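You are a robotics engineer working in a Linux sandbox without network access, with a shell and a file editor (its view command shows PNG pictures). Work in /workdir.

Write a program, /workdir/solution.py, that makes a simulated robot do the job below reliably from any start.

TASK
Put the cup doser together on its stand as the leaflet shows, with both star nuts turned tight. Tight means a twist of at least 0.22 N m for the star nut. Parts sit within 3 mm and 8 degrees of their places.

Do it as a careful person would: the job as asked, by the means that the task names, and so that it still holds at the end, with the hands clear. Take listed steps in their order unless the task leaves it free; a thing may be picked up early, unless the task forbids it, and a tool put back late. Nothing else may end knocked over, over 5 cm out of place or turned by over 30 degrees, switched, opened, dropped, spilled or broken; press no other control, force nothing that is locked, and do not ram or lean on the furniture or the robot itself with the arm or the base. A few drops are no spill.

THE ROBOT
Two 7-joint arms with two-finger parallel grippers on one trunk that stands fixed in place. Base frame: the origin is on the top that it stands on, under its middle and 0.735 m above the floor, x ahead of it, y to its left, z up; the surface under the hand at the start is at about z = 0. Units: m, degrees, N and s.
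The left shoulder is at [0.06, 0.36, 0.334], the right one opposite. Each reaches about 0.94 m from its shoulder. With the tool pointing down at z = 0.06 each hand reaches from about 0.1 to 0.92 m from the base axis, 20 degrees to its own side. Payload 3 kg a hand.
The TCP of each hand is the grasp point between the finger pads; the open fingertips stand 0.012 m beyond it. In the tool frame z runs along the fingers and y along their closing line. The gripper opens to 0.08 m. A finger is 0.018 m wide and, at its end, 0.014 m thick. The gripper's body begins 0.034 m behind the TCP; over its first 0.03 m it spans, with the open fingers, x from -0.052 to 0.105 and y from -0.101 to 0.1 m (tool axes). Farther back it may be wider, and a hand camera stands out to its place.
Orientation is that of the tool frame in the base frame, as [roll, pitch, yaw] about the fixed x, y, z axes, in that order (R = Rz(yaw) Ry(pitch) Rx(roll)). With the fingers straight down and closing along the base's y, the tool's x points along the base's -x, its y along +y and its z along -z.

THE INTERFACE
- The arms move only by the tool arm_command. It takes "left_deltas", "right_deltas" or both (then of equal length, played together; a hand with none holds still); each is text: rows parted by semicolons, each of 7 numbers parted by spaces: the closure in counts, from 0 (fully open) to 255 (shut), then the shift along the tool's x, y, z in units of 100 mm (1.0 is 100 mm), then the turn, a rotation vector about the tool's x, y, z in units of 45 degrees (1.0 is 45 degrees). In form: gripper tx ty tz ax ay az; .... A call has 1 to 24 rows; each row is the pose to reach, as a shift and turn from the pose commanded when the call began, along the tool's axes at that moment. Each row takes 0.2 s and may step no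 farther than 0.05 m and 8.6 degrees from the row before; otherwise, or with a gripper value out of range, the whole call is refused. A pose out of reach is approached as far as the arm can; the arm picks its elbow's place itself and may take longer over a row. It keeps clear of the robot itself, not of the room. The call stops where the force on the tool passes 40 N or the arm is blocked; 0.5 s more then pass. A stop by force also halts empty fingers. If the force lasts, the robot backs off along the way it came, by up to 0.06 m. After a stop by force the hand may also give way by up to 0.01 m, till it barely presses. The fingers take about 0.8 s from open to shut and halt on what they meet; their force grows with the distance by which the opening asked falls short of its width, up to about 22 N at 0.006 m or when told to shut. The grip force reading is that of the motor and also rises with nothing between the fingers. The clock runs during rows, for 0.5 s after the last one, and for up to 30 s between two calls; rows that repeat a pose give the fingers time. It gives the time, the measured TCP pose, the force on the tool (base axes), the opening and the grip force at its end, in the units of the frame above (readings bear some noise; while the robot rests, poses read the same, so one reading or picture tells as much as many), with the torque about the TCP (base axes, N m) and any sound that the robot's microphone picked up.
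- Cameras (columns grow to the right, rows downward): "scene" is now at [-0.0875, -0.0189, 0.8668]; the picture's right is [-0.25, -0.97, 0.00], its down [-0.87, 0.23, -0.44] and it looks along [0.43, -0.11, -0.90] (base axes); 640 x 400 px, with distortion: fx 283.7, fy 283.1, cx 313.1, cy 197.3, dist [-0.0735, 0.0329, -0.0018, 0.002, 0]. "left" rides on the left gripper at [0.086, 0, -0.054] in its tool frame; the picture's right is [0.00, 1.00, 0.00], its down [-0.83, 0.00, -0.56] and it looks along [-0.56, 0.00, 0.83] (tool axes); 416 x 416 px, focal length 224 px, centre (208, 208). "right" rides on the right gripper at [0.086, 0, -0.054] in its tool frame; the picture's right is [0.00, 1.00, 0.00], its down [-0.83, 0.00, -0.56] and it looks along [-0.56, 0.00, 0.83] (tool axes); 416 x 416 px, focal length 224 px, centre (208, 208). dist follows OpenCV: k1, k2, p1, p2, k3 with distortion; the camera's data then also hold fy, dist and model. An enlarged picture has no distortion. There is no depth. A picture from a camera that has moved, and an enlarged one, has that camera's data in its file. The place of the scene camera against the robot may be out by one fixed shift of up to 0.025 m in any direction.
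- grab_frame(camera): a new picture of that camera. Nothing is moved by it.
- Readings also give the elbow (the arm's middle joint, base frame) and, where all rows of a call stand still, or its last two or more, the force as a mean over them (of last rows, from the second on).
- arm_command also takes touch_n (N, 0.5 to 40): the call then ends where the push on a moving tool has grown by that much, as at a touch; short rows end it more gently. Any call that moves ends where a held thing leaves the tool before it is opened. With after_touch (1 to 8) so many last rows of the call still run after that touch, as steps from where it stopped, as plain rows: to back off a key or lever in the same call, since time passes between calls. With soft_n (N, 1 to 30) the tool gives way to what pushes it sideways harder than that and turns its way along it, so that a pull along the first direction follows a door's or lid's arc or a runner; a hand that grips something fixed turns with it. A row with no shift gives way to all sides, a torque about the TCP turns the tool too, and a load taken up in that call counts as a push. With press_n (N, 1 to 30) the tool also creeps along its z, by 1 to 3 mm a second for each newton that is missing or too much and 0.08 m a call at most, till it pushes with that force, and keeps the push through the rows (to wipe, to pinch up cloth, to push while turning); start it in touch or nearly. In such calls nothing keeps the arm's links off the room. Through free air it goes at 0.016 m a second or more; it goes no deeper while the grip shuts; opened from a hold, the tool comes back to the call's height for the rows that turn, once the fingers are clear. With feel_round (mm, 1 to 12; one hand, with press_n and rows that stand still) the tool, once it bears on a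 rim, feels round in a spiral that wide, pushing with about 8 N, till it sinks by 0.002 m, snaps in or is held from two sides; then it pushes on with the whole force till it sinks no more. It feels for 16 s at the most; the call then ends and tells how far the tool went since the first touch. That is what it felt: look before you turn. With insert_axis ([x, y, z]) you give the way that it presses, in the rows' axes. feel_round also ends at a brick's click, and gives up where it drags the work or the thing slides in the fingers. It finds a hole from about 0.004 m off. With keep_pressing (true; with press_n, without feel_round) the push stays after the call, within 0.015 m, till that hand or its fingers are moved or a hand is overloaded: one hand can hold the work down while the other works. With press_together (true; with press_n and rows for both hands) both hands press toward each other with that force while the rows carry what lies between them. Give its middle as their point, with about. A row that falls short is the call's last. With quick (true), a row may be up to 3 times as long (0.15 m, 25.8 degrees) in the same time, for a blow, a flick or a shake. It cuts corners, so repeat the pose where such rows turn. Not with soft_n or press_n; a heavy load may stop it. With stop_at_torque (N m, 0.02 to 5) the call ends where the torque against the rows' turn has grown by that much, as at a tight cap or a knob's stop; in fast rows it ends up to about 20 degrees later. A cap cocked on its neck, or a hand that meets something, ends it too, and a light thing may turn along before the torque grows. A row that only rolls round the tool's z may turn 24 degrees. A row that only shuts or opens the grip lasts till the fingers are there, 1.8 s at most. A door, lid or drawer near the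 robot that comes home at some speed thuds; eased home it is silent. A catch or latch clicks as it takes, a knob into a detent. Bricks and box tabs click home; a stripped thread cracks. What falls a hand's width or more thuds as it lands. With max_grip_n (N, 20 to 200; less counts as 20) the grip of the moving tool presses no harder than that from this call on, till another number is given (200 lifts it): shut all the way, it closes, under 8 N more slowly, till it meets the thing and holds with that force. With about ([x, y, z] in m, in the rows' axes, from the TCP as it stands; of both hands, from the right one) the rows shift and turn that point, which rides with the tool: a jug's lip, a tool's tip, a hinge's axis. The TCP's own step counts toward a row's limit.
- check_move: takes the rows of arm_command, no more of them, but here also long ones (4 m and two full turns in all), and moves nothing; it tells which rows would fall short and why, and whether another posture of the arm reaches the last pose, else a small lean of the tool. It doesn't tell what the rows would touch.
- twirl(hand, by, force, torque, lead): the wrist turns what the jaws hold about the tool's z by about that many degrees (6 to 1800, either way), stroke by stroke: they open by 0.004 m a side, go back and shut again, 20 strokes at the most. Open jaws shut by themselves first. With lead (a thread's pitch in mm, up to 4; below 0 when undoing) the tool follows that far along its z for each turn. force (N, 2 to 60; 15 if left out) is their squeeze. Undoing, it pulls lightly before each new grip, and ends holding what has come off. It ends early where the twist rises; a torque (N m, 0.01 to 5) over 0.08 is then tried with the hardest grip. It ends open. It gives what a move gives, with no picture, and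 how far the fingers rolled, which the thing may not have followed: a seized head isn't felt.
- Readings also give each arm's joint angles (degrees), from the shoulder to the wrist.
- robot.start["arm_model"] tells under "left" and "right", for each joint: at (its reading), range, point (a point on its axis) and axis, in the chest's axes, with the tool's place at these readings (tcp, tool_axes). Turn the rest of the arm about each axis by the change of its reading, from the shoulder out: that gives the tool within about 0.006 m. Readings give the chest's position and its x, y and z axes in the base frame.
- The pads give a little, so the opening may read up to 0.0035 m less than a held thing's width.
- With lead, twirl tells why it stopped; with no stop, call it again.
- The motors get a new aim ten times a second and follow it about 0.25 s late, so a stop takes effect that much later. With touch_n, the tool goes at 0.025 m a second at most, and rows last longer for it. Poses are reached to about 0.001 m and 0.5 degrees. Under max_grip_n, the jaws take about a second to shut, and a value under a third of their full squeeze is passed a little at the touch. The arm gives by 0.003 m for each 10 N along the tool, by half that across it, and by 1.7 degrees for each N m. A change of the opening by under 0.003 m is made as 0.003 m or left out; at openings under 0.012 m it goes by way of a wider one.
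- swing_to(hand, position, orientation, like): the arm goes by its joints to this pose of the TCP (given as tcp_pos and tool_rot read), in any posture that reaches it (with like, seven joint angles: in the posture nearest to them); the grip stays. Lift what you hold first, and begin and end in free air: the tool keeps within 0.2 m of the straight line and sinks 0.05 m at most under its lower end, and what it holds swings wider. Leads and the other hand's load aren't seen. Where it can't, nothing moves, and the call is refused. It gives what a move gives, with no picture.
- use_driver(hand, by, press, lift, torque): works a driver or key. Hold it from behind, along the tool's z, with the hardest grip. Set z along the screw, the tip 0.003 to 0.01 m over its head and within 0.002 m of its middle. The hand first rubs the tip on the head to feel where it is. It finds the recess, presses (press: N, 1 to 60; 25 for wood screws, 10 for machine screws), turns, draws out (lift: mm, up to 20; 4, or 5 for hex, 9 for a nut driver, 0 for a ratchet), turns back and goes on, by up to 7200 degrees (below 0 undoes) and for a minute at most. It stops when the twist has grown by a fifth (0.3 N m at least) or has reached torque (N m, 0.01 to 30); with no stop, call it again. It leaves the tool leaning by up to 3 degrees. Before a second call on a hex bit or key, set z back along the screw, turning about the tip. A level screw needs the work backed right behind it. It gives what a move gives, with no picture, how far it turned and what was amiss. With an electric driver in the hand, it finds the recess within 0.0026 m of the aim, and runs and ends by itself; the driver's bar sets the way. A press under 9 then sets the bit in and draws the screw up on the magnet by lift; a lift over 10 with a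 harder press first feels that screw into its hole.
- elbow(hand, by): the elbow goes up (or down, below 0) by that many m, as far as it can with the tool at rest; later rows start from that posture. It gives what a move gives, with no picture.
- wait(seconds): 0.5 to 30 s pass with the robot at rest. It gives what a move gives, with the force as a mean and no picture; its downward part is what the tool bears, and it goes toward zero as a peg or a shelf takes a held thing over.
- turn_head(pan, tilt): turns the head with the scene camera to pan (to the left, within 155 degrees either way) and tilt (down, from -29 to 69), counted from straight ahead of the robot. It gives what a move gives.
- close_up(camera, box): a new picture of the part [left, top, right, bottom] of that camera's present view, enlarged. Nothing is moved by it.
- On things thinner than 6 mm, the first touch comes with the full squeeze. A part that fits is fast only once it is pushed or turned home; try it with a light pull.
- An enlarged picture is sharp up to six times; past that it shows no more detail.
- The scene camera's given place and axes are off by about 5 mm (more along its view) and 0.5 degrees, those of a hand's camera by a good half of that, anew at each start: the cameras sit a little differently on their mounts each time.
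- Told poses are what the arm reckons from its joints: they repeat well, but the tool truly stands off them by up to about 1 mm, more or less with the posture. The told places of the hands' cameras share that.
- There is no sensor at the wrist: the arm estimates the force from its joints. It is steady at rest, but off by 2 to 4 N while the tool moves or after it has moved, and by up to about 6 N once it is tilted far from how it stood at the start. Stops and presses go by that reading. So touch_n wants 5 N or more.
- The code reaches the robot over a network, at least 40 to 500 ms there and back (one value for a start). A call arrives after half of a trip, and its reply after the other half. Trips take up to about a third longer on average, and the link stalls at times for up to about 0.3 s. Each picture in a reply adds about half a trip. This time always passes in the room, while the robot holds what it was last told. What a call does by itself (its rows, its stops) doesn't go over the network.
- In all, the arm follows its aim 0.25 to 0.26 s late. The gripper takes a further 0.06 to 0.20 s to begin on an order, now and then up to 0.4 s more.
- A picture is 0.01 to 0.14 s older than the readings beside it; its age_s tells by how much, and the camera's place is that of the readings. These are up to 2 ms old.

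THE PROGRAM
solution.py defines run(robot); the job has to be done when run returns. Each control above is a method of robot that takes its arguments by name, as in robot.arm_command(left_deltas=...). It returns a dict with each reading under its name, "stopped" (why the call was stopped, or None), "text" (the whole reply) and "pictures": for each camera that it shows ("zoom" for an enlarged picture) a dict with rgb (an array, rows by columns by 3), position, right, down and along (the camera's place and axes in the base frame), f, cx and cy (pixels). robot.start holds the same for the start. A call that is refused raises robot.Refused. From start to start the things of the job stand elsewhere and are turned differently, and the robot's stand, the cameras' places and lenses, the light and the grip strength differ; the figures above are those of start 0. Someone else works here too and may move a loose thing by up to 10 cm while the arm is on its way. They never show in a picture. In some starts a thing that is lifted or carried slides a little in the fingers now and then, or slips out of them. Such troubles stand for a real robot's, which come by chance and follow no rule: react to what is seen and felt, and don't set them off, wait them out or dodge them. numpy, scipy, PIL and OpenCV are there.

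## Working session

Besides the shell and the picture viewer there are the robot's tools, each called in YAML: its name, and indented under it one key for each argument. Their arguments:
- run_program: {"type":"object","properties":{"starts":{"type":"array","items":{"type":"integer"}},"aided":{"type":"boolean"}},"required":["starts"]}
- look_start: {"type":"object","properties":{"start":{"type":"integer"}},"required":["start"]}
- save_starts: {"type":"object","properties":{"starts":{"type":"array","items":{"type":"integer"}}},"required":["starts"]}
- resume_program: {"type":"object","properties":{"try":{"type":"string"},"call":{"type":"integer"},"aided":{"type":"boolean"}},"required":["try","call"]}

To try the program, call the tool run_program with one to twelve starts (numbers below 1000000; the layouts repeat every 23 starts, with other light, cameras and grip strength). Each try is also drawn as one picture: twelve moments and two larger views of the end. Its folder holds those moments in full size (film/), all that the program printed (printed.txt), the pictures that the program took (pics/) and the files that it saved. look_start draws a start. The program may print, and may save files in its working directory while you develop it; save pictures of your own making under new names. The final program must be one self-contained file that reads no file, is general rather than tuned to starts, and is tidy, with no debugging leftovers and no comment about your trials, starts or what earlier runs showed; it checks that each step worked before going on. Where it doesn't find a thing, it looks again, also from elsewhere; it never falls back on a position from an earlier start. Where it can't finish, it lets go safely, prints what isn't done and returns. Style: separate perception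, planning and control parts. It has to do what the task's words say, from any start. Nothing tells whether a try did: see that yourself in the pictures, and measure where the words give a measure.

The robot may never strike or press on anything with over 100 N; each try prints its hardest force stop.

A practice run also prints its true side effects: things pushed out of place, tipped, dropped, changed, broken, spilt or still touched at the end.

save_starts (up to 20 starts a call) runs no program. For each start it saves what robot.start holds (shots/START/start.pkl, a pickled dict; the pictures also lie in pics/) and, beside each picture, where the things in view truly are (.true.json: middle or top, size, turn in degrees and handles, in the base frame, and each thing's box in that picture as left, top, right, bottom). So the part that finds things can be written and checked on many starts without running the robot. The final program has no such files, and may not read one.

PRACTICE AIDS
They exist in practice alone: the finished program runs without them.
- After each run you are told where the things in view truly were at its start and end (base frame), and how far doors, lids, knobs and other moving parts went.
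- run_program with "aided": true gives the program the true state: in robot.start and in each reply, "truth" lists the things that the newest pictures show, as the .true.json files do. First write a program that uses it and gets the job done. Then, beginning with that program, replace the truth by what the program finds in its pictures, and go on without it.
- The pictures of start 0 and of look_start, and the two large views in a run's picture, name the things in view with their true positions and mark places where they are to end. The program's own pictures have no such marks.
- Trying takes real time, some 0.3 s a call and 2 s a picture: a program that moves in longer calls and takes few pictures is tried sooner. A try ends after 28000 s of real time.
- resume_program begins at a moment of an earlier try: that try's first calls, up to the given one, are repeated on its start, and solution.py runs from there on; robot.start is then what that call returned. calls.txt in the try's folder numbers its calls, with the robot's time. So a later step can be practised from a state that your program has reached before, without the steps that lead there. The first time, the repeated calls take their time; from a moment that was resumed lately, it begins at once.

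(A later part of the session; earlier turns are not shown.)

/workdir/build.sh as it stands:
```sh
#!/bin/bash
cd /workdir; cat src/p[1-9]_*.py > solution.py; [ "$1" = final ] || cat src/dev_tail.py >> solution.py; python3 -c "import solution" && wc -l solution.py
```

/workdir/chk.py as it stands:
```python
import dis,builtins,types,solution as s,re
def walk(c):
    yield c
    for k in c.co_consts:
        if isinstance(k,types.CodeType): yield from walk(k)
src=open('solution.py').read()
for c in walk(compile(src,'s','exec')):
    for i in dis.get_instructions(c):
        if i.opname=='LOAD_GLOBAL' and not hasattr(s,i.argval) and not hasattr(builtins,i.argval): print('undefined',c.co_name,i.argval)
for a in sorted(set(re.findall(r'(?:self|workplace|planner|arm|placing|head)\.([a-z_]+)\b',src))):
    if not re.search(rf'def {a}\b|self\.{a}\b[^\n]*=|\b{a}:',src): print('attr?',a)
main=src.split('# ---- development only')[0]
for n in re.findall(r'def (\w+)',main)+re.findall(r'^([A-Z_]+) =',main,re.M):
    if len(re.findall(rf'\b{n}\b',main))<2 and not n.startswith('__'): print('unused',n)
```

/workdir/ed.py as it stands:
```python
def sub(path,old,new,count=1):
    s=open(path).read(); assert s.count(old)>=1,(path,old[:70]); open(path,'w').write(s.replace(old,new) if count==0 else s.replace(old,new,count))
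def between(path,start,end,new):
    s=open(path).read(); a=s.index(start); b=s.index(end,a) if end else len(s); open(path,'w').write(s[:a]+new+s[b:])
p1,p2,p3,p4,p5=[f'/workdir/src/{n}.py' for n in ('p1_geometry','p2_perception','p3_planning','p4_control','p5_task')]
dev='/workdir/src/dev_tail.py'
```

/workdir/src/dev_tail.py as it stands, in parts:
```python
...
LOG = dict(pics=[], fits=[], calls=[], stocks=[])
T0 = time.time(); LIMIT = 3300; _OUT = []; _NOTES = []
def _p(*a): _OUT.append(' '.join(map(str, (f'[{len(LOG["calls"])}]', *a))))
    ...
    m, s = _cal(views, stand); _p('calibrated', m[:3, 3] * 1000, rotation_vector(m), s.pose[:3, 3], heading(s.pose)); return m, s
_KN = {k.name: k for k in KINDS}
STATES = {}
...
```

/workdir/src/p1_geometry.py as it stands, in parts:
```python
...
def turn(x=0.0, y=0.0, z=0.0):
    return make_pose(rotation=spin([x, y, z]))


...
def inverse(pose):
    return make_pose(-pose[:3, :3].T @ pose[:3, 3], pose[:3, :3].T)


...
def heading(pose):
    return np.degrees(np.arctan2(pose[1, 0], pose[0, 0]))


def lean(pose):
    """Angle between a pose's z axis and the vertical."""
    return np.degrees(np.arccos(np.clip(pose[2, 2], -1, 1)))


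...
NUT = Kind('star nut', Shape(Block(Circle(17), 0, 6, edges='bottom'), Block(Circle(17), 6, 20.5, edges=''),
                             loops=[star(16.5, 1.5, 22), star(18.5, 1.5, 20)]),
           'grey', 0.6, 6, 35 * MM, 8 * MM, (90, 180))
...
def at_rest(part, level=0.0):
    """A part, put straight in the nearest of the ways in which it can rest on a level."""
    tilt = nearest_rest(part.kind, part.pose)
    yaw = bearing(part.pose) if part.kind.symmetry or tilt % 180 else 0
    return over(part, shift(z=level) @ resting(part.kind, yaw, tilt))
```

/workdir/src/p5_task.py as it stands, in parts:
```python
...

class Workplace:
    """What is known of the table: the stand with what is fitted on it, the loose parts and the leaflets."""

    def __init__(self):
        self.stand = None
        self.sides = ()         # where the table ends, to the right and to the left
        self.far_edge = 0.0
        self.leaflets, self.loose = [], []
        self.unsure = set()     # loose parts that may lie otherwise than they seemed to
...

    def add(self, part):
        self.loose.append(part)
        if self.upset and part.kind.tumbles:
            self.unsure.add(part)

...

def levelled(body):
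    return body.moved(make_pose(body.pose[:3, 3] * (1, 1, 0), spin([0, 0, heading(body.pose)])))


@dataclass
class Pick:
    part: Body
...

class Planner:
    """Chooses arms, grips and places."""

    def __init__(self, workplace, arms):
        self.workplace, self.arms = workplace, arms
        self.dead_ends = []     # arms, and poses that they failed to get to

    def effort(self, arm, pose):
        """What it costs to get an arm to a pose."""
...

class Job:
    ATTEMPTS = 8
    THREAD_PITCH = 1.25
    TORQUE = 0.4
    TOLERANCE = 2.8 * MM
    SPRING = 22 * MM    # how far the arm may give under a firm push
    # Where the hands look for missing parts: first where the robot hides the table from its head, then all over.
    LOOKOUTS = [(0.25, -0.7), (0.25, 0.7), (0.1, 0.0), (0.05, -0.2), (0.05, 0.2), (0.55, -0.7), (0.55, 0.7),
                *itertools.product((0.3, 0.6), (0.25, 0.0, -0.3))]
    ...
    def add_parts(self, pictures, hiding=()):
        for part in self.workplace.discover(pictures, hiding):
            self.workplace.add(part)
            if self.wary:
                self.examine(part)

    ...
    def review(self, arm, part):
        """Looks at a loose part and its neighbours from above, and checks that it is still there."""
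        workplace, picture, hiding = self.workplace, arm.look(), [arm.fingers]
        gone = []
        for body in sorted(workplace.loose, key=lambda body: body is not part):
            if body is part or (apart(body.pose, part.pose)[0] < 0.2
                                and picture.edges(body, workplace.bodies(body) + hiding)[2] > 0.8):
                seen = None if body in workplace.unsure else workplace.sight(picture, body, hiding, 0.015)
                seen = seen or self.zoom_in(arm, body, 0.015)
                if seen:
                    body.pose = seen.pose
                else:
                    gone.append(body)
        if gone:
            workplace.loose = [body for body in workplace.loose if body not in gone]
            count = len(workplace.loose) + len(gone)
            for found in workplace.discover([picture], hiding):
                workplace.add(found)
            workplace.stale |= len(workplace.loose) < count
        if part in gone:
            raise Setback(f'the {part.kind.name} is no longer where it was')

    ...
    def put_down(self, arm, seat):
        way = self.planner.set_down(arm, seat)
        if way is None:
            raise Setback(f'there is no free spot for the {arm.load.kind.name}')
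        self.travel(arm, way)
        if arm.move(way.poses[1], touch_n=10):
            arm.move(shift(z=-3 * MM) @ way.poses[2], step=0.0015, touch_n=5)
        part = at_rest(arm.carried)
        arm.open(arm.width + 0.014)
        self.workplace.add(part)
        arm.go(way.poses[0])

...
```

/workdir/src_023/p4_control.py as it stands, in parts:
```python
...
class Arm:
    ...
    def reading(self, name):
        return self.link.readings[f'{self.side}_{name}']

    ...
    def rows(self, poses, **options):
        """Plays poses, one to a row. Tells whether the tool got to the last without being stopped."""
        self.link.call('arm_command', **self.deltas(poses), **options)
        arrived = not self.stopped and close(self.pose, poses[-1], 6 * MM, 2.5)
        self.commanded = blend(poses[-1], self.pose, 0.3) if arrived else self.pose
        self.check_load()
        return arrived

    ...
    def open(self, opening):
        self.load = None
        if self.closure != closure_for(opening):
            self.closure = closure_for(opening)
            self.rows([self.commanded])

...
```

```bash
cd /workdir; awk '/^\[539\] examine/{f=1} /^\[700\]/{f=0} f' runs/024_start3/dev.txt | grep -v "swung\|sight_seat\|locate p[0-9]* measure" | sed 's/ real=.*//; s/ q \[.*//' | cut -c1-150 | head -48; echo; grep -B9 "gripped anew" runs/024_start3/dev.txt | grep -v swung | cut -c1-170; grep -ih "sound\|crack\|thud" runs/024_start*/dev.txt | cut -c1-200 | head -5
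```

```text
[539] examine dosing cup [0.477, 0.203] lean 99 t=1048.2
[545]   locate p94 sight dosing cup sup 0.33 shown 1.00 col 0.11 d [-0.98 -0.48 -0.32] r [-0.15 -0.11  1.57]
[545]   locate p94 sight dosing cup sup 0.33 shown 1.00 col 0.11 d [-0.98 -0.48 -0.32] r [-0.15 -0.11  1.57]
[545]   discover [86, 87, 88, 89, 90, 91, 92, 93] 3 ['dosing cup [0.477, 0.203] lean 99'] missing [] cpu 152
[545] relocate dosing cup [0.333, 0.408] t=1087.4
[550]   locate p95 sight dosing cup sup 0.48 shown 1.00 col 0.80 d [-0.58  1.21  0.05] r [ 0.01  0.06 -6.3 ]
[550]   locate p95 sight dosing cup sup 0.58 shown 0.96 col 0.60 d [-0.    1.26 -0.02] r [0.06 0.02 0.99]
[550] grip left dosing cup [0.332, 0.409] cost 4.8 tilt 10
[552]   locate p96 sight dosing cup sup 0.63 shown 1.00 col 0.58 d [-0.12  0.81 -0.21] r [ 0.01 -0.25 -1.99]
[556]   fit p97 measure_load dosing cup sup 0.62 shown 0.84 col 0.50 d [ 0.18  0.18 -0.08] r [-0.08 -0.33 -0.35]
[556] put_down  t=1105.5
[563]   call arm_command left {'touch_n': 5} stopped: stopped in row 6 (left hand): the force on the tool changed by as much as was asked [0.3299, 0.2
[580]   locate p99 sight dosing cup sup 0.70 shown 1.00 col 0.46 d [-1.07  1.52 -0.4 ] r [  0.31   0.02 -10.74]
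[580]   locate p99 sight dosing cup sup 0.70 shown 1.00 col 0.46 d [-1.07  1.52 -0.4 ] r [  0.31   0.02 -10.74]
[580]   locate p98 sight star nut sup 0.65 shown 1.00 col 1.00 d [-0.86 -0.8  -0.23] r [0.02 0.04 0.76]
[580] grip right dosing cup [0.328, 0.247] cost 4.7 tilt 0
[582]   locate p100 sight dosing cup sup 0.55 shown 1.00 col 0.32 d [ 0.19  0.63 -0.34] r [-0.   -0.03 -8.42]
[582]   locate p100 sight dosing cup sup 0.55 shown 1.00 col 0.32 d [ 0.19  0.63 -0.34] r [-0.   -0.03 -8.42]
[585] line_up right nudge -0.3 w 0.0294 held [ 0.2008  0.0672 37.7996] t=1155.7
[589]   fit p101 measure_load dosing cup sup 0.52 shown 0.85 col 0.30 d [-0.77 -0.53  0.03] r [ 0.18 -0.05 -0.  ]
[591]   fit p102 measure_load dosing cup sup 0.58 shown 0.85 col 0.33 d [ 0.27  0.38 -0.05] r [ 0.31 -0.14 -0.03]
[594] enter seated 55.0 short 0.0 t=1168.3
[595]   pushed 6  to 61.5 at 61.6 F [0.7, -0.5, -1.5]
[596]   pushed 14  to 55.0 at 55.5 F [1.6, 0.6, 1.4]
[599] HEIGHT dosing cup -1.4 tcp 0.1831
[599] fit_part ==== 6 dosing cup t=1176.2
[599] relocate dosing cup [0.238, 0.5] t=1176.2
[613]   locate p104 sight dosing cup sup 0.44 shown 1.00 col 0.34 d [-2.26 -1.89 -0.  ] r [ 0.09 -0.02  4.92]
[618]   locate p105 sight dosing cup sup 0.51 shown 1.00 col 0.60 d [ 4.16  2.71 -0.03] r [  0.04  -0.1  -12.48]
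[618] grip left dosing cup [0.24, 0.501] cost 7.1 tilt 24
[620]   locate p106 sight dosing cup sup 0.62 shown 1.00 col 0.63 d [-2.02 -0.23  0.  ] r [-0.04 -0.17  0.68]
[624]   fit p107 measure_load dosing cup sup 0.57 shown 0.83 col 0.48 d [ 0.12 -0.    0.15] r [-0.34 -0.22 -0.84]
[624] put_down  t=1226.0
[629]   call arm_command left {'touch_n': 5} stopped: stopped in row 6 (left hand): the force on the tool changed by as much as was asked [0.3319, 0.2
[646]   locate p109 sight dosing cup sup 0.43 shown 1.00 col 0.45 d [-0.82  0.07  0.08] r [ 0.03 -0.11 -0.49]
[646]   locate p109 sight dosing cup sup 0.52 shown 1.00 col 0.45 d [-1.33  0.57 38.23] r [   0.4  -179.94   -0.33]
[646]   locate p108 sight star nut sup 0.65 shown 1.00 col 1.00 d [-0.19 -0.16 -0.24] r [0.02 0.03 0.29]
[646] >> Trying again: the dosing cup cannot be gripped where it lies.
[646] fit_part ==== 6 dosing cup t=1261.6
[646] relocate dosing cup [0.329, 0.246] lean 180 t=1261.6
[653]   locate p111 sight dosing cup sup 0.45 shown 1.00 col 0.18 d [0.89 0.06 0.27] r [ 0.09 -0.05 -0.67]
[653]   locate p111 sight dosing cup sup 0.62 shown 1.00 col 0.17 d [  1.53   1.2  -38.79] r [ -5.97 179.72   0.44]
[654]   locate p112 sight dosing cup sup 0.37 shown 0.99 col 0.19 d [-1.11 -0.66 -0.27] r [-0.12 -0.08 -2.58]
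[654]   locate p112 sight dosing cup sup 0.36 shown 0.97 col 0.16 d [-0.26 -1.91 -0.1 ] r [-0.11 -0.09  4.41]
[654]   discover [110] 1 [] missing ['dosing cup'] cpu 1
[654]   discover [110] 3 ['dosing cup [0.472, 0.2] lean 99'] missing [] cpu 14
[659]   locate p114 sight dosing cup sup 0.69 shown 1.00 col 0.46 d [-1.14 -0.8  -0.42] r [ 0.29  0.04 -4.29]
[659]   locate p114 sight dosing cup sup 0.69 shown 1.00 col 0.46 d [-1.14 -0.8  -0.42] r [ 0.29  0.04 -4.29]

[1355]   pushed 6  to 114.2 at 119.2 F [-1.1, 1.5, -0.2]
[1356] line_up left nudge -1.1 w 0.0297 held [ 2.2027  0.0588 19.1127] t=2442.5 real=3207 cpu=830
[1362]   fit p243 measure_load scraper sup 0.42 shown 0.87 col 0.52 d [ 0.13 -0.54 -0.03] r [-0.15  0.08 -0.79]
[1362]   locate p243 measure_load scraper sup 0.52 shown 0.88 col 0.54 d [ 0.02 -1.02 -0.46] r [-2.36  0.36 -0.38]
[1362]   locate p243 measure_load scraper sup 0.79 shown 0.85 col 0.78 d [ 0.02 -6.6  -3.07] r [-27.21  -0.17   0.09]
[1362]   fit p243 sight_seat stand sup 0.61 shown 0.37 d [ 0.02 -0.33 -0.05] r [-0.   -0.   -0.05]
[1362] put_down  t=2445.9 real=3214 cpu=831
[1379] >> Trying again: the scraper has to be gripped anew.
[526]   call arm_command left {} stopped: stopped in row 12 (left hand): the held thing left the tool [0.4289, 0.1972, 0.1693] F [-0.1, 1.9, -0.5] T [-0.11, -0.14, -0.04] w 0.0 {'t': 1038.4, 'heard': 
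[1179]   call arm_command right {} stopped: stopped in row 11 (right hand): the held thing left the tool [0.3956, -0.0852, 0.2302] F [0.7, -2.0, -1.7] T [0.17, -0.03, -0.12] w 0.0 {'t': 2155.7, 'heard
```

```bash
cd /workdir && cp -r src src_024 && python3 - <<'E'
from ed import *
sub(p5,'''    def add(self, part):
        self.loose.append(part)
        if self.upset and part.kind.tumbles:
''','''    def add(self, part, unsure):
        self.loose.append(part)
        if unsure and part.kind.tumbles:
''')
sub(p5,"""            self.workplace.add(part)
            if self.wary:""","""            self.workplace.add(part, self.workplace.upset)
            if self.wary:""")
sub(p5,"workplace.add(found)","workplace.add(found, workplace.upset)")
sub(p5,"""        part = at_rest(arm.carried)
        arm.open(arm.width + 0.014)
        self.workplace.add(part)
""","""        part = arm.carried
        arm.open(arm.width + 0.014)
        self.workplace.add(at_rest(part), unsure=lean(part.pose) > 6)
""")
s=open(p5).read()
bar='# '+'-'*86+'\n'
a=s.index('class Workplace:'); b=s.index('def levelled'); c=s.index('@dataclass\nclass Pick'); d=s.index('@dataclass\nclass Placing'); e=s.index('class Planner:'); f=s.index('class Job:')
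head,workplace,levelled,pick,placing,planner,job=s[:a],s[a:b],s[b:c],s[c:d],s[d:e],s[e:f],s[f:]
open(p5,'w').write(head+placing+job)
open(p1,'a').write('\n\n'+levelled.rstrip()+'\n')
open(p2,'a').write('\n\n'+workplace.rstrip()+'\n')
open(p3,'a').write('\n\n'+pick+planner.rstrip()+'\n')
sub(dev,"_KN = {k.name",'''_tg = Job.tighten
def tighten(self, placing):
    _tg(self, placing); arm = placing.arm
    if not (PROBE and placing.firm): return
    arm.closure = 255; arm.rows([arm.commanded]); start = arm.commanded; arm.rows([start] * 4); p0, T0 = arm.pose, arm.reading('wrist_torque')[2]
    state = lambda: (round(heading(inverse(p0) @ arm.pose), 2), round(arm.reading('wrist_torque')[2] - T0, 2))
    arm.rows([start @ turn(z=0.25 * k) for k in range(1, 24)], stop_at_torque=0.3); why = self.link.readings.get('stopped'); a = state()
    arm.rows([start] * 4); _p('>> PROBE', arm.side, 'w', arm.width, a, 'back', state(), str(why)[:70]); arm.open(NUT.width + 0.014)
Job.tighten = tighten; PROBE = True
_KN = {k.name''')
sub(dev,"LIMIT = 3300","LIMIT = 5000")
E
./build.sh; python3 chk.py; ./build.sh final; awk 'length>120{print FILENAME":"FNR": "length}' src/p*.py | wc -l; awk 'length>120{print FILENAME":"FNR": "$0}' src/p*.py
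```

```text
2450 solution.py
2308 solution.py
19
src/p1_geometry.py:83:     return make_pose(a[:3, 3] + (b[:3, 3] - a[:3, 3]) * share, a[:3, :3] @ spin(rotation_vector(inverse(a) @ b) * share))
src/p1_geometry.py:312:               *(Block(Circle(22, (mast_x(z * MM) / MM, 0)), z, z + 60, edges='', spacing=6) for z in range(110, 660, 60)),
src/p2_perception.py:208:             error = np.r_[(centre - apply(expected, pivot)) @ axes, rotation_vector(pose @ inverse(expected)) @ axes, scale]
src/p2_perception.py:213:         support = (strengths * np.exp(-0.5 * ((offsets - (jacobian @ step + ((pixels - origin) * normals).sum(1))[:, None])
src/p2_perception.py:237:     return [(scores[v, u], body.moved(shift(*picture.on_plane(picture.project(middle) + (u - reach, v - reach), middle[2])
src/p2_perception.py:267:         (u0, v0), (u1, v1) = np.clip([pixel - reach - extent / 2, pixel + reach + extent / 2], 0, picture.size).astype(int)
src/p2_perception.py:298:     return overlap(match.body, body) or match.picture.silhouette(body)[match.picture.silhouette(match.body)].mean() > 0.4
src/p2_perception.py:305:         if not (any(overlap(match.body, body) for body in taken) or any(explained(match, other.body) for other in kept)):
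src/p2_perception.py:320:     shifts = [pair for pose in poses or [body.pose] for pair in best_shifts(coarse, body.moved(pose), pixels, 0.1, others)]
src/p2_perception.py:379:                 make_pose(stand.pose[:3, 3] * (1, 1, 0) + x[6:9] * MM, spin(x[9:12]) @ spin([0, 0, heading(stand.pose)])))
src/p2_perception.py:465:         yield from self.candidates(pictures, hiding, [(kind, 0) for kind in KINDS if kind in kinds], self.supports()[:1])
src/p3_planning.py:208:             yield from ([(0.5, aside @ straight)], [(0, aside @ a)], [(1, aside @ b)], [first, (0.5, aside @ straight), last])
src/p3_planning.py:282:         tool, hand = shift(*point + inward * overlap / 2) @ attitude @ shift(z=overlap / 2 - FINGERTIP), hand_at(opening)
src/p3_planning.py:453:             best = cheapest([best, *(pick for arm in self.arms.values() for pick in self.picks(part, arm, space, options))])
src/p3_planning.py:457:         """A way to put the arm's load on a free spot, if possible one from which it can be brought to its seat later."""
src/p4_control.py:71:         return make_pose(self.reading('tcp_pos'), Rotation.from_euler('xyz', self.reading('tool_rot'), True).as_matrix())
src/p4_control.py:197:         """Swings through postures, bringing the elbow along wherever rows leave it behind. Tells whether it got through."""
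src/p4_control.py:214:         """Leaves it to the robot to go by the joints to a pose, in a posture like the given one. Tells whether it did."""
src/p5_task.py:285:                 if not grips(part, workplace.space(part, workplace.fitted_before(seat))) and self.planner.any_pick(part):
```

```bash
cd /workdir && awk 'length>120{print FILENAME":"FNR": "$0}' src/p*.py && wc -l src/*.py && head -40 src/p1*.py
```

```text
src/p1_geometry.py:83:     return make_pose(a[:3, 3] + (b[:3, 3] - a[:3, 3]) * share, a[:3, :3] @ spin(rotation_vector(inverse(a) @ b) * share))
src/p1_geometry.py:312:               *(Block(Circle(22, (mast_x(z * MM) / MM, 0)), z, z + 60, edges='', spacing=6) for z in range(110, 660, 60)),
src/p2_perception.py:208:             error = np.r_[(centre - apply(expected, pivot)) @ axes, rotation_vector(pose @ inverse(expected)) @ axes, scale]
src/p2_perception.py:213:         support = (strengths * np.exp(-0.5 * ((offsets - (jacobian @ step + ((pixels - origin) * normals).sum(1))[:, None])
src/p2_perception.py:237:     return [(scores[v, u], body.moved(shift(*picture.on_plane(picture.project(middle) + (u - reach, v - reach), middle[2])
src/p2_perception.py:267:         (u0, v0), (u1, v1) = np.clip([pixel - reach - extent / 2, pixel + reach + extent / 2], 0, picture.size).astype(int)
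src/p2_perception.py:298:     return overlap(match.body, body) or match.picture.silhouette(body)[match.picture.silhouette(match.body)].mean() > 0.4
src/p2_perception.py:305:         if not (any(overlap(match.body, body) for body in taken) or any(explained(match, other.body) for other in kept)):
src/p2_perception.py:320:     shifts = [pair for pose in poses or [body.pose] for pair in best_shifts(coarse, body.moved(pose), pixels, 0.1, others)]
src/p2_perception.py:379:                 make_pose(stand.pose[:3, 3] * (1, 1, 0) + x[6:9] * MM, spin(x[9:12]) @ spin([0, 0, heading(stand.pose)])))
src/p2_perception.py:465:         yield from self.candidates(pictures, hiding, [(kind, 0) for kind in KINDS if kind in kinds], self.supports()[:1])
src/p3_planning.py:208:             yield from ([(0.5, aside @ straight)], [(0, aside @ a)], [(1, aside @ b)], [first, (0.5, aside @ straight), last])
src/p3_planning.py:282:         tool, hand = shift(*point + inward * overlap / 2) @ attitude @ shift(z=overlap / 2 - FINGERTIP), hand_at(opening)
src/p3_planning.py:453:             best = cheapest([best, *(pick for arm in self.arms.values() for pick in self.picks(part, arm, space, options))])
src/p3_planning.py:457:         """A way to put the arm's load on a free spot, if possible one from which it can be brought to its seat later."""
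src/p4_control.py:71:         return make_pose(self.reading('tcp_pos'), Rotation.from_euler('xyz', self.reading('tool_rot'), True).as_matrix())
src/p4_control.py:197:         """Swings through postures, bringing the elbow along wherever rows leave it behind. Tells whether it got through."""
src/p4_control.py:214:         """Leaves it to the robot to go by the joints to a pose, in a posture like the given one. Tells whether it did."""
src/p5_task.py:285:                 if not grips(part, workplace.space(part, workplace.fitted_before(seat))) and self.planner.any_pick(part):
   142 src/dev_tail.py
   440 src/p1_geometry.py
   499 src/p2_perception.py
   485 src/p3_planning.py
   303 src/p4_control.py
   581 src/p5_task.py
  2450 total
"""Assembles the cup doser on its stand, in the order of the leaflet.

Sections: geometry (poses and measured shapes), perception (edge models matched to
pictures), planning (reach and clearance), control (the arms) and the job itself.
Lengths are in metres and angles in degrees, except that shapes are given in millimetres.
"""
import copy
import functools
import itertools
from dataclasses import dataclass

import cv2
import numpy as np
from scipy.optimize import least_squares
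from scipy.spatial import cKDTree
from scipy.spatial.transform import Rotation

MM = 0.001


# --------------------------------------------------------------------------------------
# Geometry
# --------------------------------------------------------------------------------------

def make_pose(position=(0, 0, 0), rotation=np.eye(3)):
    pose = np.eye(4)
    pose[:3, :3], pose[:3, 3] = rotation, position
    return pose


def shift(x=0.0, y=0.0, z=0.0):
    return make_pose((x, y, z))


def spin(rotation_vector):
    return Rotation.from_rotvec(rotation_vector, degrees=True).as_matrix()


def turn(x=0.0, y=0.0, z=0.0):
    return make_pose(rotation=spin([x, y, z]))
```

```bash
cd /workdir && sed -n 40,440p src/p1_geometry.py
```

```text
    return make_pose(rotation=spin([x, y, z]))


def rotation_vector(pose):
    return Rotation.from_matrix(pose[:3, :3]).as_rotvec(degrees=True)


def inverse(pose):
    return make_pose(-pose[:3, :3].T @ pose[:3, 3], pose[:3, :3].T)


def apply(pose, points):
    return np.asarray(points) @ pose[:3, :3].T + pose[:3, 3]


def heading(pose):
    return np.degrees(np.arctan2(pose[1, 0], pose[0, 0]))


def lean(pose):
    """Angle between a pose's z axis and the vertical."""
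    return np.degrees(np.arccos(np.clip(pose[2, 2], -1, 1)))


def lying(pose):
    return 45 < lean(pose) < 135


def bearing(pose):
    """The heading of a pose's z axis if that lies nearly level, otherwise of its x axis."""
    return np.degrees(np.arctan2(*pose[1::-1, 2])) if lying(pose) else heading(pose)


def apart(a, b):
    """Distance and angle between two poses."""
    return np.linalg.norm(a[:3, 3] - b[:3, 3]), np.linalg.norm(rotation_vector(inverse(a) @ b))


def close(a, b, distance, angle):
    return all(np.less(apart(a, b), (distance, angle)))


def blend(a, b, share):
    return make_pose(a[:3, 3] + (b[:3, 3] - a[:3, 3]) * share, a[:3, :3] @ spin(rotation_vector(inverse(a) @ b) * share))


def between(a, b, step, angle):
    """Evenly spaced poses after a, up to and including b."""
    count = int(np.ceil(max(*np.divide(apart(a, b), (step, angle)), 1e-6)))
    return [blend(a, b, share) for share in np.arange(1, count + 1) / count]


def at_level(pose, z):
    return shift(z=z - pose[2, 3]) @ pose


def unit(degrees):
    angle = np.radians(degrees)
    return np.stack([np.cos(angle), np.sin(angle)], -1)


def at_height(points, z):
    return np.c_[points, np.broadcast_to(z, len(points))]


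def slab_span(start, direction, half):
    """Where lines enter and leave the slab |s| < half."""
    direction = np.where(np.abs(direction) < 1e-9, 1e-9, direction)
    a, b = (-half - start) / direction, (half - start) / direction
    return np.minimum(a, b), np.maximum(a, b)


class Circle:
    def __init__(self, radius, centre=(0, 0)):
        self.radius, self.centre = radius * MM, np.array(centre) * MM

    def loop(self, spacing):
        """Points along the outline and its directions there."""
        angles = np.linspace(0, 360, max(10, int(2 * np.pi * self.radius / spacing)), endpoint=False)
        return self.centre + self.radius * unit(angles), unit(angles + 90)

    def extremes(self, eye):
        """The places of the upright edges that are seen from an eye."""
        offset = eye[:2] - self.centre
        if np.hypot(*offset) <= self.radius:
            return np.zeros((0, 2))
        spread = np.arccos(self.radius / np.hypot(*offset)) * np.array([1, -1])
        return self.centre + self.radius * unit(np.degrees(np.arctan2(offset[1], offset[0]) + spread))

    def span(self, start, direction, grow):
        start = start - self.centre
        a, b = (direction ** 2).sum(1) + 1e-14, (start * direction).sum(1)
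        root = np.sqrt(np.maximum(b * b - a * ((start ** 2).sum(1) - (self.radius + grow) ** 2), 0))
        return (-b - root) / a, (-b + root) / a

    def distance(self, points):
        return np.hypot(points[:, 0] - self.centre[0], points[:, 1] - self.centre[1]) - self.radius


class Polygon:
    """A convex outline with pairs of parallel sides; the first pair faces along x."""

    def __init__(self, widths, centre=(0, 0)):
        self.halves, self.centre = np.array(widths) * MM / 2, np.array(centre) * MM
        sides = unit(np.arange(2 * len(widths)) * 180 / len(widths))
        self.normals, halves = sides[:len(widths)], np.tile(self.halves, 2)
        self.corners = self.centre + [np.linalg.solve(sides[[i - 1, i]], halves[[i - 1, i]])
                                      for i in range(len(sides))]

    def loop(self, spacing):
        points, directions = [], []
        for a, b in zip(self.corners, np.roll(self.corners, -1, 0)):
            count = max(2, int(np.hypot(*(b - a)) / spacing))
            points.append(a + np.outer((np.arange(count) + 0.5) / count, b - a))
            directions.append(np.tile((b - a) / np.hypot(*(b - a)), (count, 1)))
        return np.vstack(points), np.vstack(directions)

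    def extremes(self, eye):
        return self.corners

    def span(self, start, direction, grow):
        enter, leave = slab_span((start - self.centre) @ self.normals.T, direction @ self.normals.T,
                                 self.halves + grow)
        return enter.max(1), leave.min(1)

    def distance(self, points):
        return (np.abs((points[:, :2] - self.centre) @ self.normals.T) - self.halves).max(1)


def rectangle(x0, x1, y0, y1):
    return Polygon((abs(x1 - x0), abs(y1 - y0)), ((x0 + x1) / 2, (y0 + y1) / 2))


def hexagon(width):
    return Polygon((width,) * 3)


def star(radius, depth, z):
    """Edge points and directions of a six-lobed outline with a lobe along x."""
    angles = np.arange(0, 360, 5.0)
    points = unit(angles) * (radius + depth * np.cos(np.radians(6 * angles)))[:, None] * MM
    directions = np.roll(points, -1, 0) - np.roll(points, 1, 0)
    return at_height(points, z * MM), at_height(directions / np.hypot(*directions.T)[:, None], 0)


class Block:
    """An upright prism with holes through it. `edges` names those that show in pictures."""

    def __init__(self, outline, bottom, top, holes=(), edges='top bottom sides', spacing=1.5):
        self.outline, self.holes, self.edges = outline, holes, edges
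        self.bottom, self.top, self.spacing = bottom * MM, top * MM, spacing * MM

    def loops(self):
        for outline in (self.outline, *self.holes):
            points, directions = outline.loop(self.spacing)
            for name, z in (('top', self.top), ('bottom', self.bottom)):
                if name in self.edges:
                    yield at_height(points, z), at_height(directions, 0)

    def sides(self, eye):
        heights = np.arange(self.bottom + self.spacing, self.top - self.spacing / 2, self.spacing)
        for place in self.outline.extremes(eye) if 'sides' in self.edges else ():
            yield at_height(np.tile(place, (len(heights), 1)), heights), np.tile([0, 0, 1.0], (len(heights), 1))

    def hides(self, points, sight, grow):
        enter, leave = slab_span(points[:, 2] - (self.top + self.bottom) / 2, sight[:, 2],
                                 (self.top - self.bottom) / 2 + grow)
        near, far = self.outline.span(points[:, :2], sight[:, :2], grow)
        enter, leave = np.maximum(np.maximum(enter, near), 0), np.minimum(np.minimum(leave, far), 1)
        hidden = enter < leave
        for hole in self.holes if hidden.any() else ():
            near, far = hole.span(points[:, :2], sight[:, :2], -grow)
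            hidden &= (near > enter) | (far < leave)
        return hidden

    def distance(self, points):
        return np.maximum(self.outline.distance(points),
                          np.maximum(points[:, 2] - self.top, self.bottom - points[:, 2]))

    def surface(self):
        spacing = max(4 * MM, 1.5 * self.spacing)
        rim = np.vstack([self.outline.loop(spacing)[0], getattr(self.outline, 'corners', np.zeros((0, 2)))])
        levels = np.linspace(self.bottom, self.top, int((self.top - self.bottom) / (1.5 * spacing)) + 2)
        face = np.array(list(itertools.product(*(np.arange(a, b, 1.5 * spacing)
                                                 for a, b in zip(rim.min(0), rim.max(0))))))
        return np.vstack([at_height(rim, z) for z in levels]
                         + [at_height(face[self.outline.distance(face) < 0], self.top)])


class Shape:
    """A rigid body made of blocks, with the edges by which it is recognised."""

    def __init__(self, *blocks, loops=()):
        self.blocks = blocks
        self.loops = [loop for block in blocks for loop in block.loops()] + list(loops)
        self.surface = np.vstack([block.surface for block in blocks])
        self.low, self.high = self.surface.min(0), self.surface.max(0)
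        self.middle, self.height = (self.low + self.high) / 2, self.high[2]
        self.radius = np.linalg.norm(self.surface - self.middle, axis=1).max()

    def edges(self, eye):
        lines = self.loops + [side for block in self.blocks for side in block.sides(eye)]
        return np.vstack([points for points, _ in lines]), np.vstack([along for _, along in lines])

    def hides(self, points, eye, grow):
        """Which of the points this shape, thickened by `grow`, hides from the eye."""
        return np.any([block.hides(points, eye - points, grow) for block in self.blocks], axis=0)

    def distance(self, points, limit):
        """How near the points come to this shape (below zero: inside it), up to `limit`."""
        points = points[np.all((points > self.low - limit) & (points < self.high + limit), axis=1)]
        return min(block.distance(points[(points[:, 2] > block.bottom - limit) & (points[:, 2] < block.top + limit)])
                   .min(initial=limit) for block in self.blocks)


def tube(inner, outer, bottom, top, **options):
    return Block(Circle(outer), bottom, top, [Circle(inner)], **options)


def box(x0, x1, y0, y1, bottom, top, edges='', **options):
    return Block(rectangle(x0, x1, y0, y1), bottom, top, edges=edges, **options)


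def disc(hole_radius, hub_radius):
    holes = [Circle(hole_radius, HOLE_CIRCLE / MM * unit(60 * i)) for i in range(6)]
    return Shape(Block(Circle(77.7), 0, 6, holes, edges='top', spacing=3),
                 Block(Circle(hub_radius), 6, 26, [hexagon(24.3)], edges='top sides', spacing=2))


@functools.lru_cache(maxsize=64)
def hand_shape(opening):
    """The gripper with its camera, in the tool frame."""
    half = opening / MM / 2
    fingers = [box(-wide, wide, side * (half + inner), side * (half + outer), back, front)
               for side in (1, -1)
               for wide, inner, outer, back, front in ((9, 0, 14.5, -6, 12), (10, 6, 21, -14, -6),
                                                       (10.5, 11, 26.5, -34, -14))]
    return Shape(*fingers, box(-22, 22, -103, 103, -118, -34, spacing=8), box(-53, -22, -17, 17, -81, -43),
                 box(69, 106, -14, 14, -83, -46), box(22, 69, -8, 8, -98, -70),
                 Block(Circle(47), -290, -95, edges='', spacing=12),
                 box(-35, 35, 0, 90, -162, -118, spacing=12))


HOLE_CIRCLE = 55 * MM
POST = 112 * MM

# The stand's origin is under the shaft, and its x axis points at the post.
STAND = Shape(box(-95, 144.5, -99, 88, 0, 12, edges='top', spacing=4),
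              Block(Circle(79.8), 12, 16, edges='top', spacing=3),
              Block(hexagon(24), 16, 87.5, spacing=2), Block(hexagon(19), 87.5, 91, edges='top'),
              Block(Circle(3.9), 91, 107, edges='sides'),
              Block(Polygon((14, 14), (112, 0)), 12, 100, spacing=2),
              Block(Polygon((10, 10), (112, 0)), 100, 103, edges='top'),
              Block(Circle(3.9, (112, 0)), 103, 119, edges='sides'))

# The leaflet's origin is the middle of its lower edge; its z axis is the printed side.
LEAFLET = Shape(box(0, 305, -210, 210, -4, 0, edges='top', spacing=6))
LEAFLET_SLOPE = turn(y=-63.5)
LEAFLET_PROP = Shape(*(box(0.5 * z, 190 - 0.3 * z, -210, 210, z - 25, z, spacing=10) for z in range(25, 226, 25)))

# The room that is left to whatever stands beside the table. Its x axis points away from the table's edge.
BESIDE = Shape(box(25, 725, -550, 550, 0, 290, spacing=10))


def mast_x(z):
    """Where the mast, which leans back, stands at a height."""
    return -0.13 * (z - 0.11)


# The mast and the arms' bases, the latter with the berth that the robot itself gives them.
TRUNK = Shape(Block(Circle(48), 0, 92, edges='', spacing=4), box(-108, 71, -30, 30, 90, 110, spacing=3),
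              *(Block(Circle(22, (mast_x(z * MM) / MM, 0)), z, z + 60, edges='', spacing=6) for z in range(110, 660, 60)),
              *(block for y in (-360, 360) for block in (
                  Block(Circle(80, (60, y)), 150, 420, edges='', spacing=6),
                  Block(Circle(104, (60, y)), 0, 152, edges='', spacing=5),
                  box(-95, 60, y - 104, y + 104, 0, 152, spacing=5))))


@dataclass(frozen=True, eq=False)
class Kind:
    """A kind of part. Its origin is the middle of its underside, as it is fitted."""
    name: str
    shape: Shape
    colour: str
    share: float          # the least share of its area that shows this colour
    symmetry: int = 1     # how many turns about z look alike; 0 for a round part
    width: float = 0.0    # across the place where it is gripped
    overlap: float = 0.0  # how far the fingertips reach down past its top
    tumbles: tuple = ()   # the tilts, other than upright, at which it comes to rest
    push_fit: bool = False

    @property
    def steel(self):
        """Bright steel has no colour of its own: it is dark inside, and mirrors the room and the table outside."""
        return self.colour == 'dark'


RING = Kind('thrust ring', Shape(tube(14.5, 21.7, 0, 10)), 'brass', 0.08, 0, 44 * MM, 8 * MM)
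SLEEVE = Kind('post sleeve', Shape(tube(10.25, 14.8, 0, 71, spacing=2)), 'dark', 0.05, 0, 30 * MM, 13 * MM, (90,))
CUP_DISC = Kind('cup disc', disc(15.3, 20.2), 'pale', 0.3, 6, 41 * MM, 11 * MM)
CUP = Kind('dosing cup', Shape(tube(13.7, 15, 0, 38.5), tube(15, 18.4, 14.5, 17)),
           'dark', 0.15, 0, 30 * MM, 12 * MM, (99, 180))
SPACER = Kind('dose spacer', Shape(tube(14.5, 20.8, 0, 14)), 'orange', 0.1, 0, 42 * MM, 9 * MM)
LINER_DISC = Kind('liner disc', disc(12.3, 20.7), 'pale', 0.3, 6, 42 * MM, 13 * MM)
LINER = Kind('cup liner', Shape(tube(10, 12, 1, 30, edges='bottom sides'), tube(10, 11, 0, 1, edges=''),
                                tube(13, 16.9, 30, 40, edges='top sides'), tube(10, 16.9, 30, 31, edges='bottom')),
             'blue', 0.4, 0, 34 * MM, 8 * MM, (80, 180), push_fit=True)
SCRAPER = Kind('scraper', Shape(Block(Polygon((29.7, 29.7)), 0, 20, [Polygon((14.7, 14.7))]),
                                box(-78, -15, -7, 7, 11, 20, edges='top bottom sides', spacing=2.5),
                                box(-76, -33, -3, 3, 0, 11)), 'red', 0.45, 1, 30 * MM, 13 * MM)
NUT = Kind('star nut', Shape(Block(Circle(17), 0, 6, edges='bottom'), Block(Circle(17), 6, 20.5, edges=''),
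                             loops=[star(16.5, 1.5, 22), star(18.5, 1.5, 20)]),
           'grey', 0.6, 6, 35 * MM, 8 * MM, (90, 180))
KINDS = (RING, SLEEVE, CUP_DISC, CUP, SPACER, LINER_DISC, LINER, SCRAPER, NUT)
LOOK_ALIKES = {SLEEVE, CUP, NUT}


@dataclass(frozen=True, eq=False)
class Seat:
    """Where a part belongs: on the stand, or on the disc that `on` names."""
    kind: Kind
    pose: np.ndarray
    depth: float          # how far the part slides on its shaft or in its hole
    on: Kind = None


def holes(kind, on, z, depth):
    return [Seat(kind, shift(*HOLE_CIRCLE * unit(60 * i), z), depth, on) for i in range(6)]


# The leaflet's steps 2 to 9.
SEATS = [Seat(SLEEVE, shift(POST, 0, 12 * MM), 91 * MM), Seat(RING, shift(z=16 * MM), 75 * MM),
         Seat(CUP_DISC, shift(z=26 * MM), 65 * MM),
         *holes(CUP, CUP_DISC, -8.5 * MM, 14.5 * MM),
         Seat(SPACER, shift(z=52 * MM), 39 * MM),
         Seat(LINER_DISC, shift(z=66 * MM), 25 * MM),
         *holes(LINER, LINER_DISC, -24 * MM, 30 * MM),
         Seat(SCRAPER, shift(POST, 0, 83 * MM), 20 * MM),
         Seat(NUT, shift(z=92 * MM), 15 * MM), Seat(NUT, shift(POST, 0, 103 * MM), 16 * MM)]


def last_seat(kind):
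    return next(seat for seat in reversed(SEATS) if seat.kind is kind)


@dataclass(eq=False)
class Body:
    """A shape at a pose; `kind` is given for the doser's parts."""
    shape: Shape
    pose: np.ndarray
    kind: Kind = None

    @property
    def middle(self):
        return apply(self.pose, self.shape.middle)

    @property
    def surface(self):
        return apply(self.pose, self.shape.surface)

    @property
    def lowest(self):
        return self.surface[:, 2].min()

    def moved(self, pose):
        return Body(self.shape, pose, self.kind)


def part_at(kind, pose):
    return Body(kind.shape, pose, kind)


def grounded(kind, pose):
    """A part's pose, raised or lowered until it touches the table."""
    return shift(z=-apply(pose, kind.shape.surface)[:, 2].min()) @ pose


def resting(kind, yaw, tilt):
    """A pose on the table. A nut that lies on its side rests on two of its lobes."""
    return grounded(kind, turn(z=yaw) @ turn(y=tilt) @ turn(z=30 if tilt % 180 else 0))


def nearest_rest(kind, pose):
    return min((0, *kind.tumbles), key=lambda tilt: abs(tilt - lean(pose)))


def over(part, pose):
    """A part with the height and attitude of a pose, above the place where it is."""
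    return part.moved(shift(*(part.middle - apply(pose, part.shape.middle))[:2]) @ pose)


def at_rest(part, level=0.0):
    """A part, put straight in the nearest of the ways in which it can rest on a level."""
    tilt = nearest_rest(part.kind, part.pose)
    yaw = bearing(part.pose) if part.kind.symmetry or tilt % 180 else 0
    return over(part, shift(z=level) @ resting(part.kind, yaw, tilt))


def levelled(body):
    return body.moved(make_pose(body.pose[:3, 3] * (1, 1, 0), spin([0, 0, heading(body.pose)])))
```

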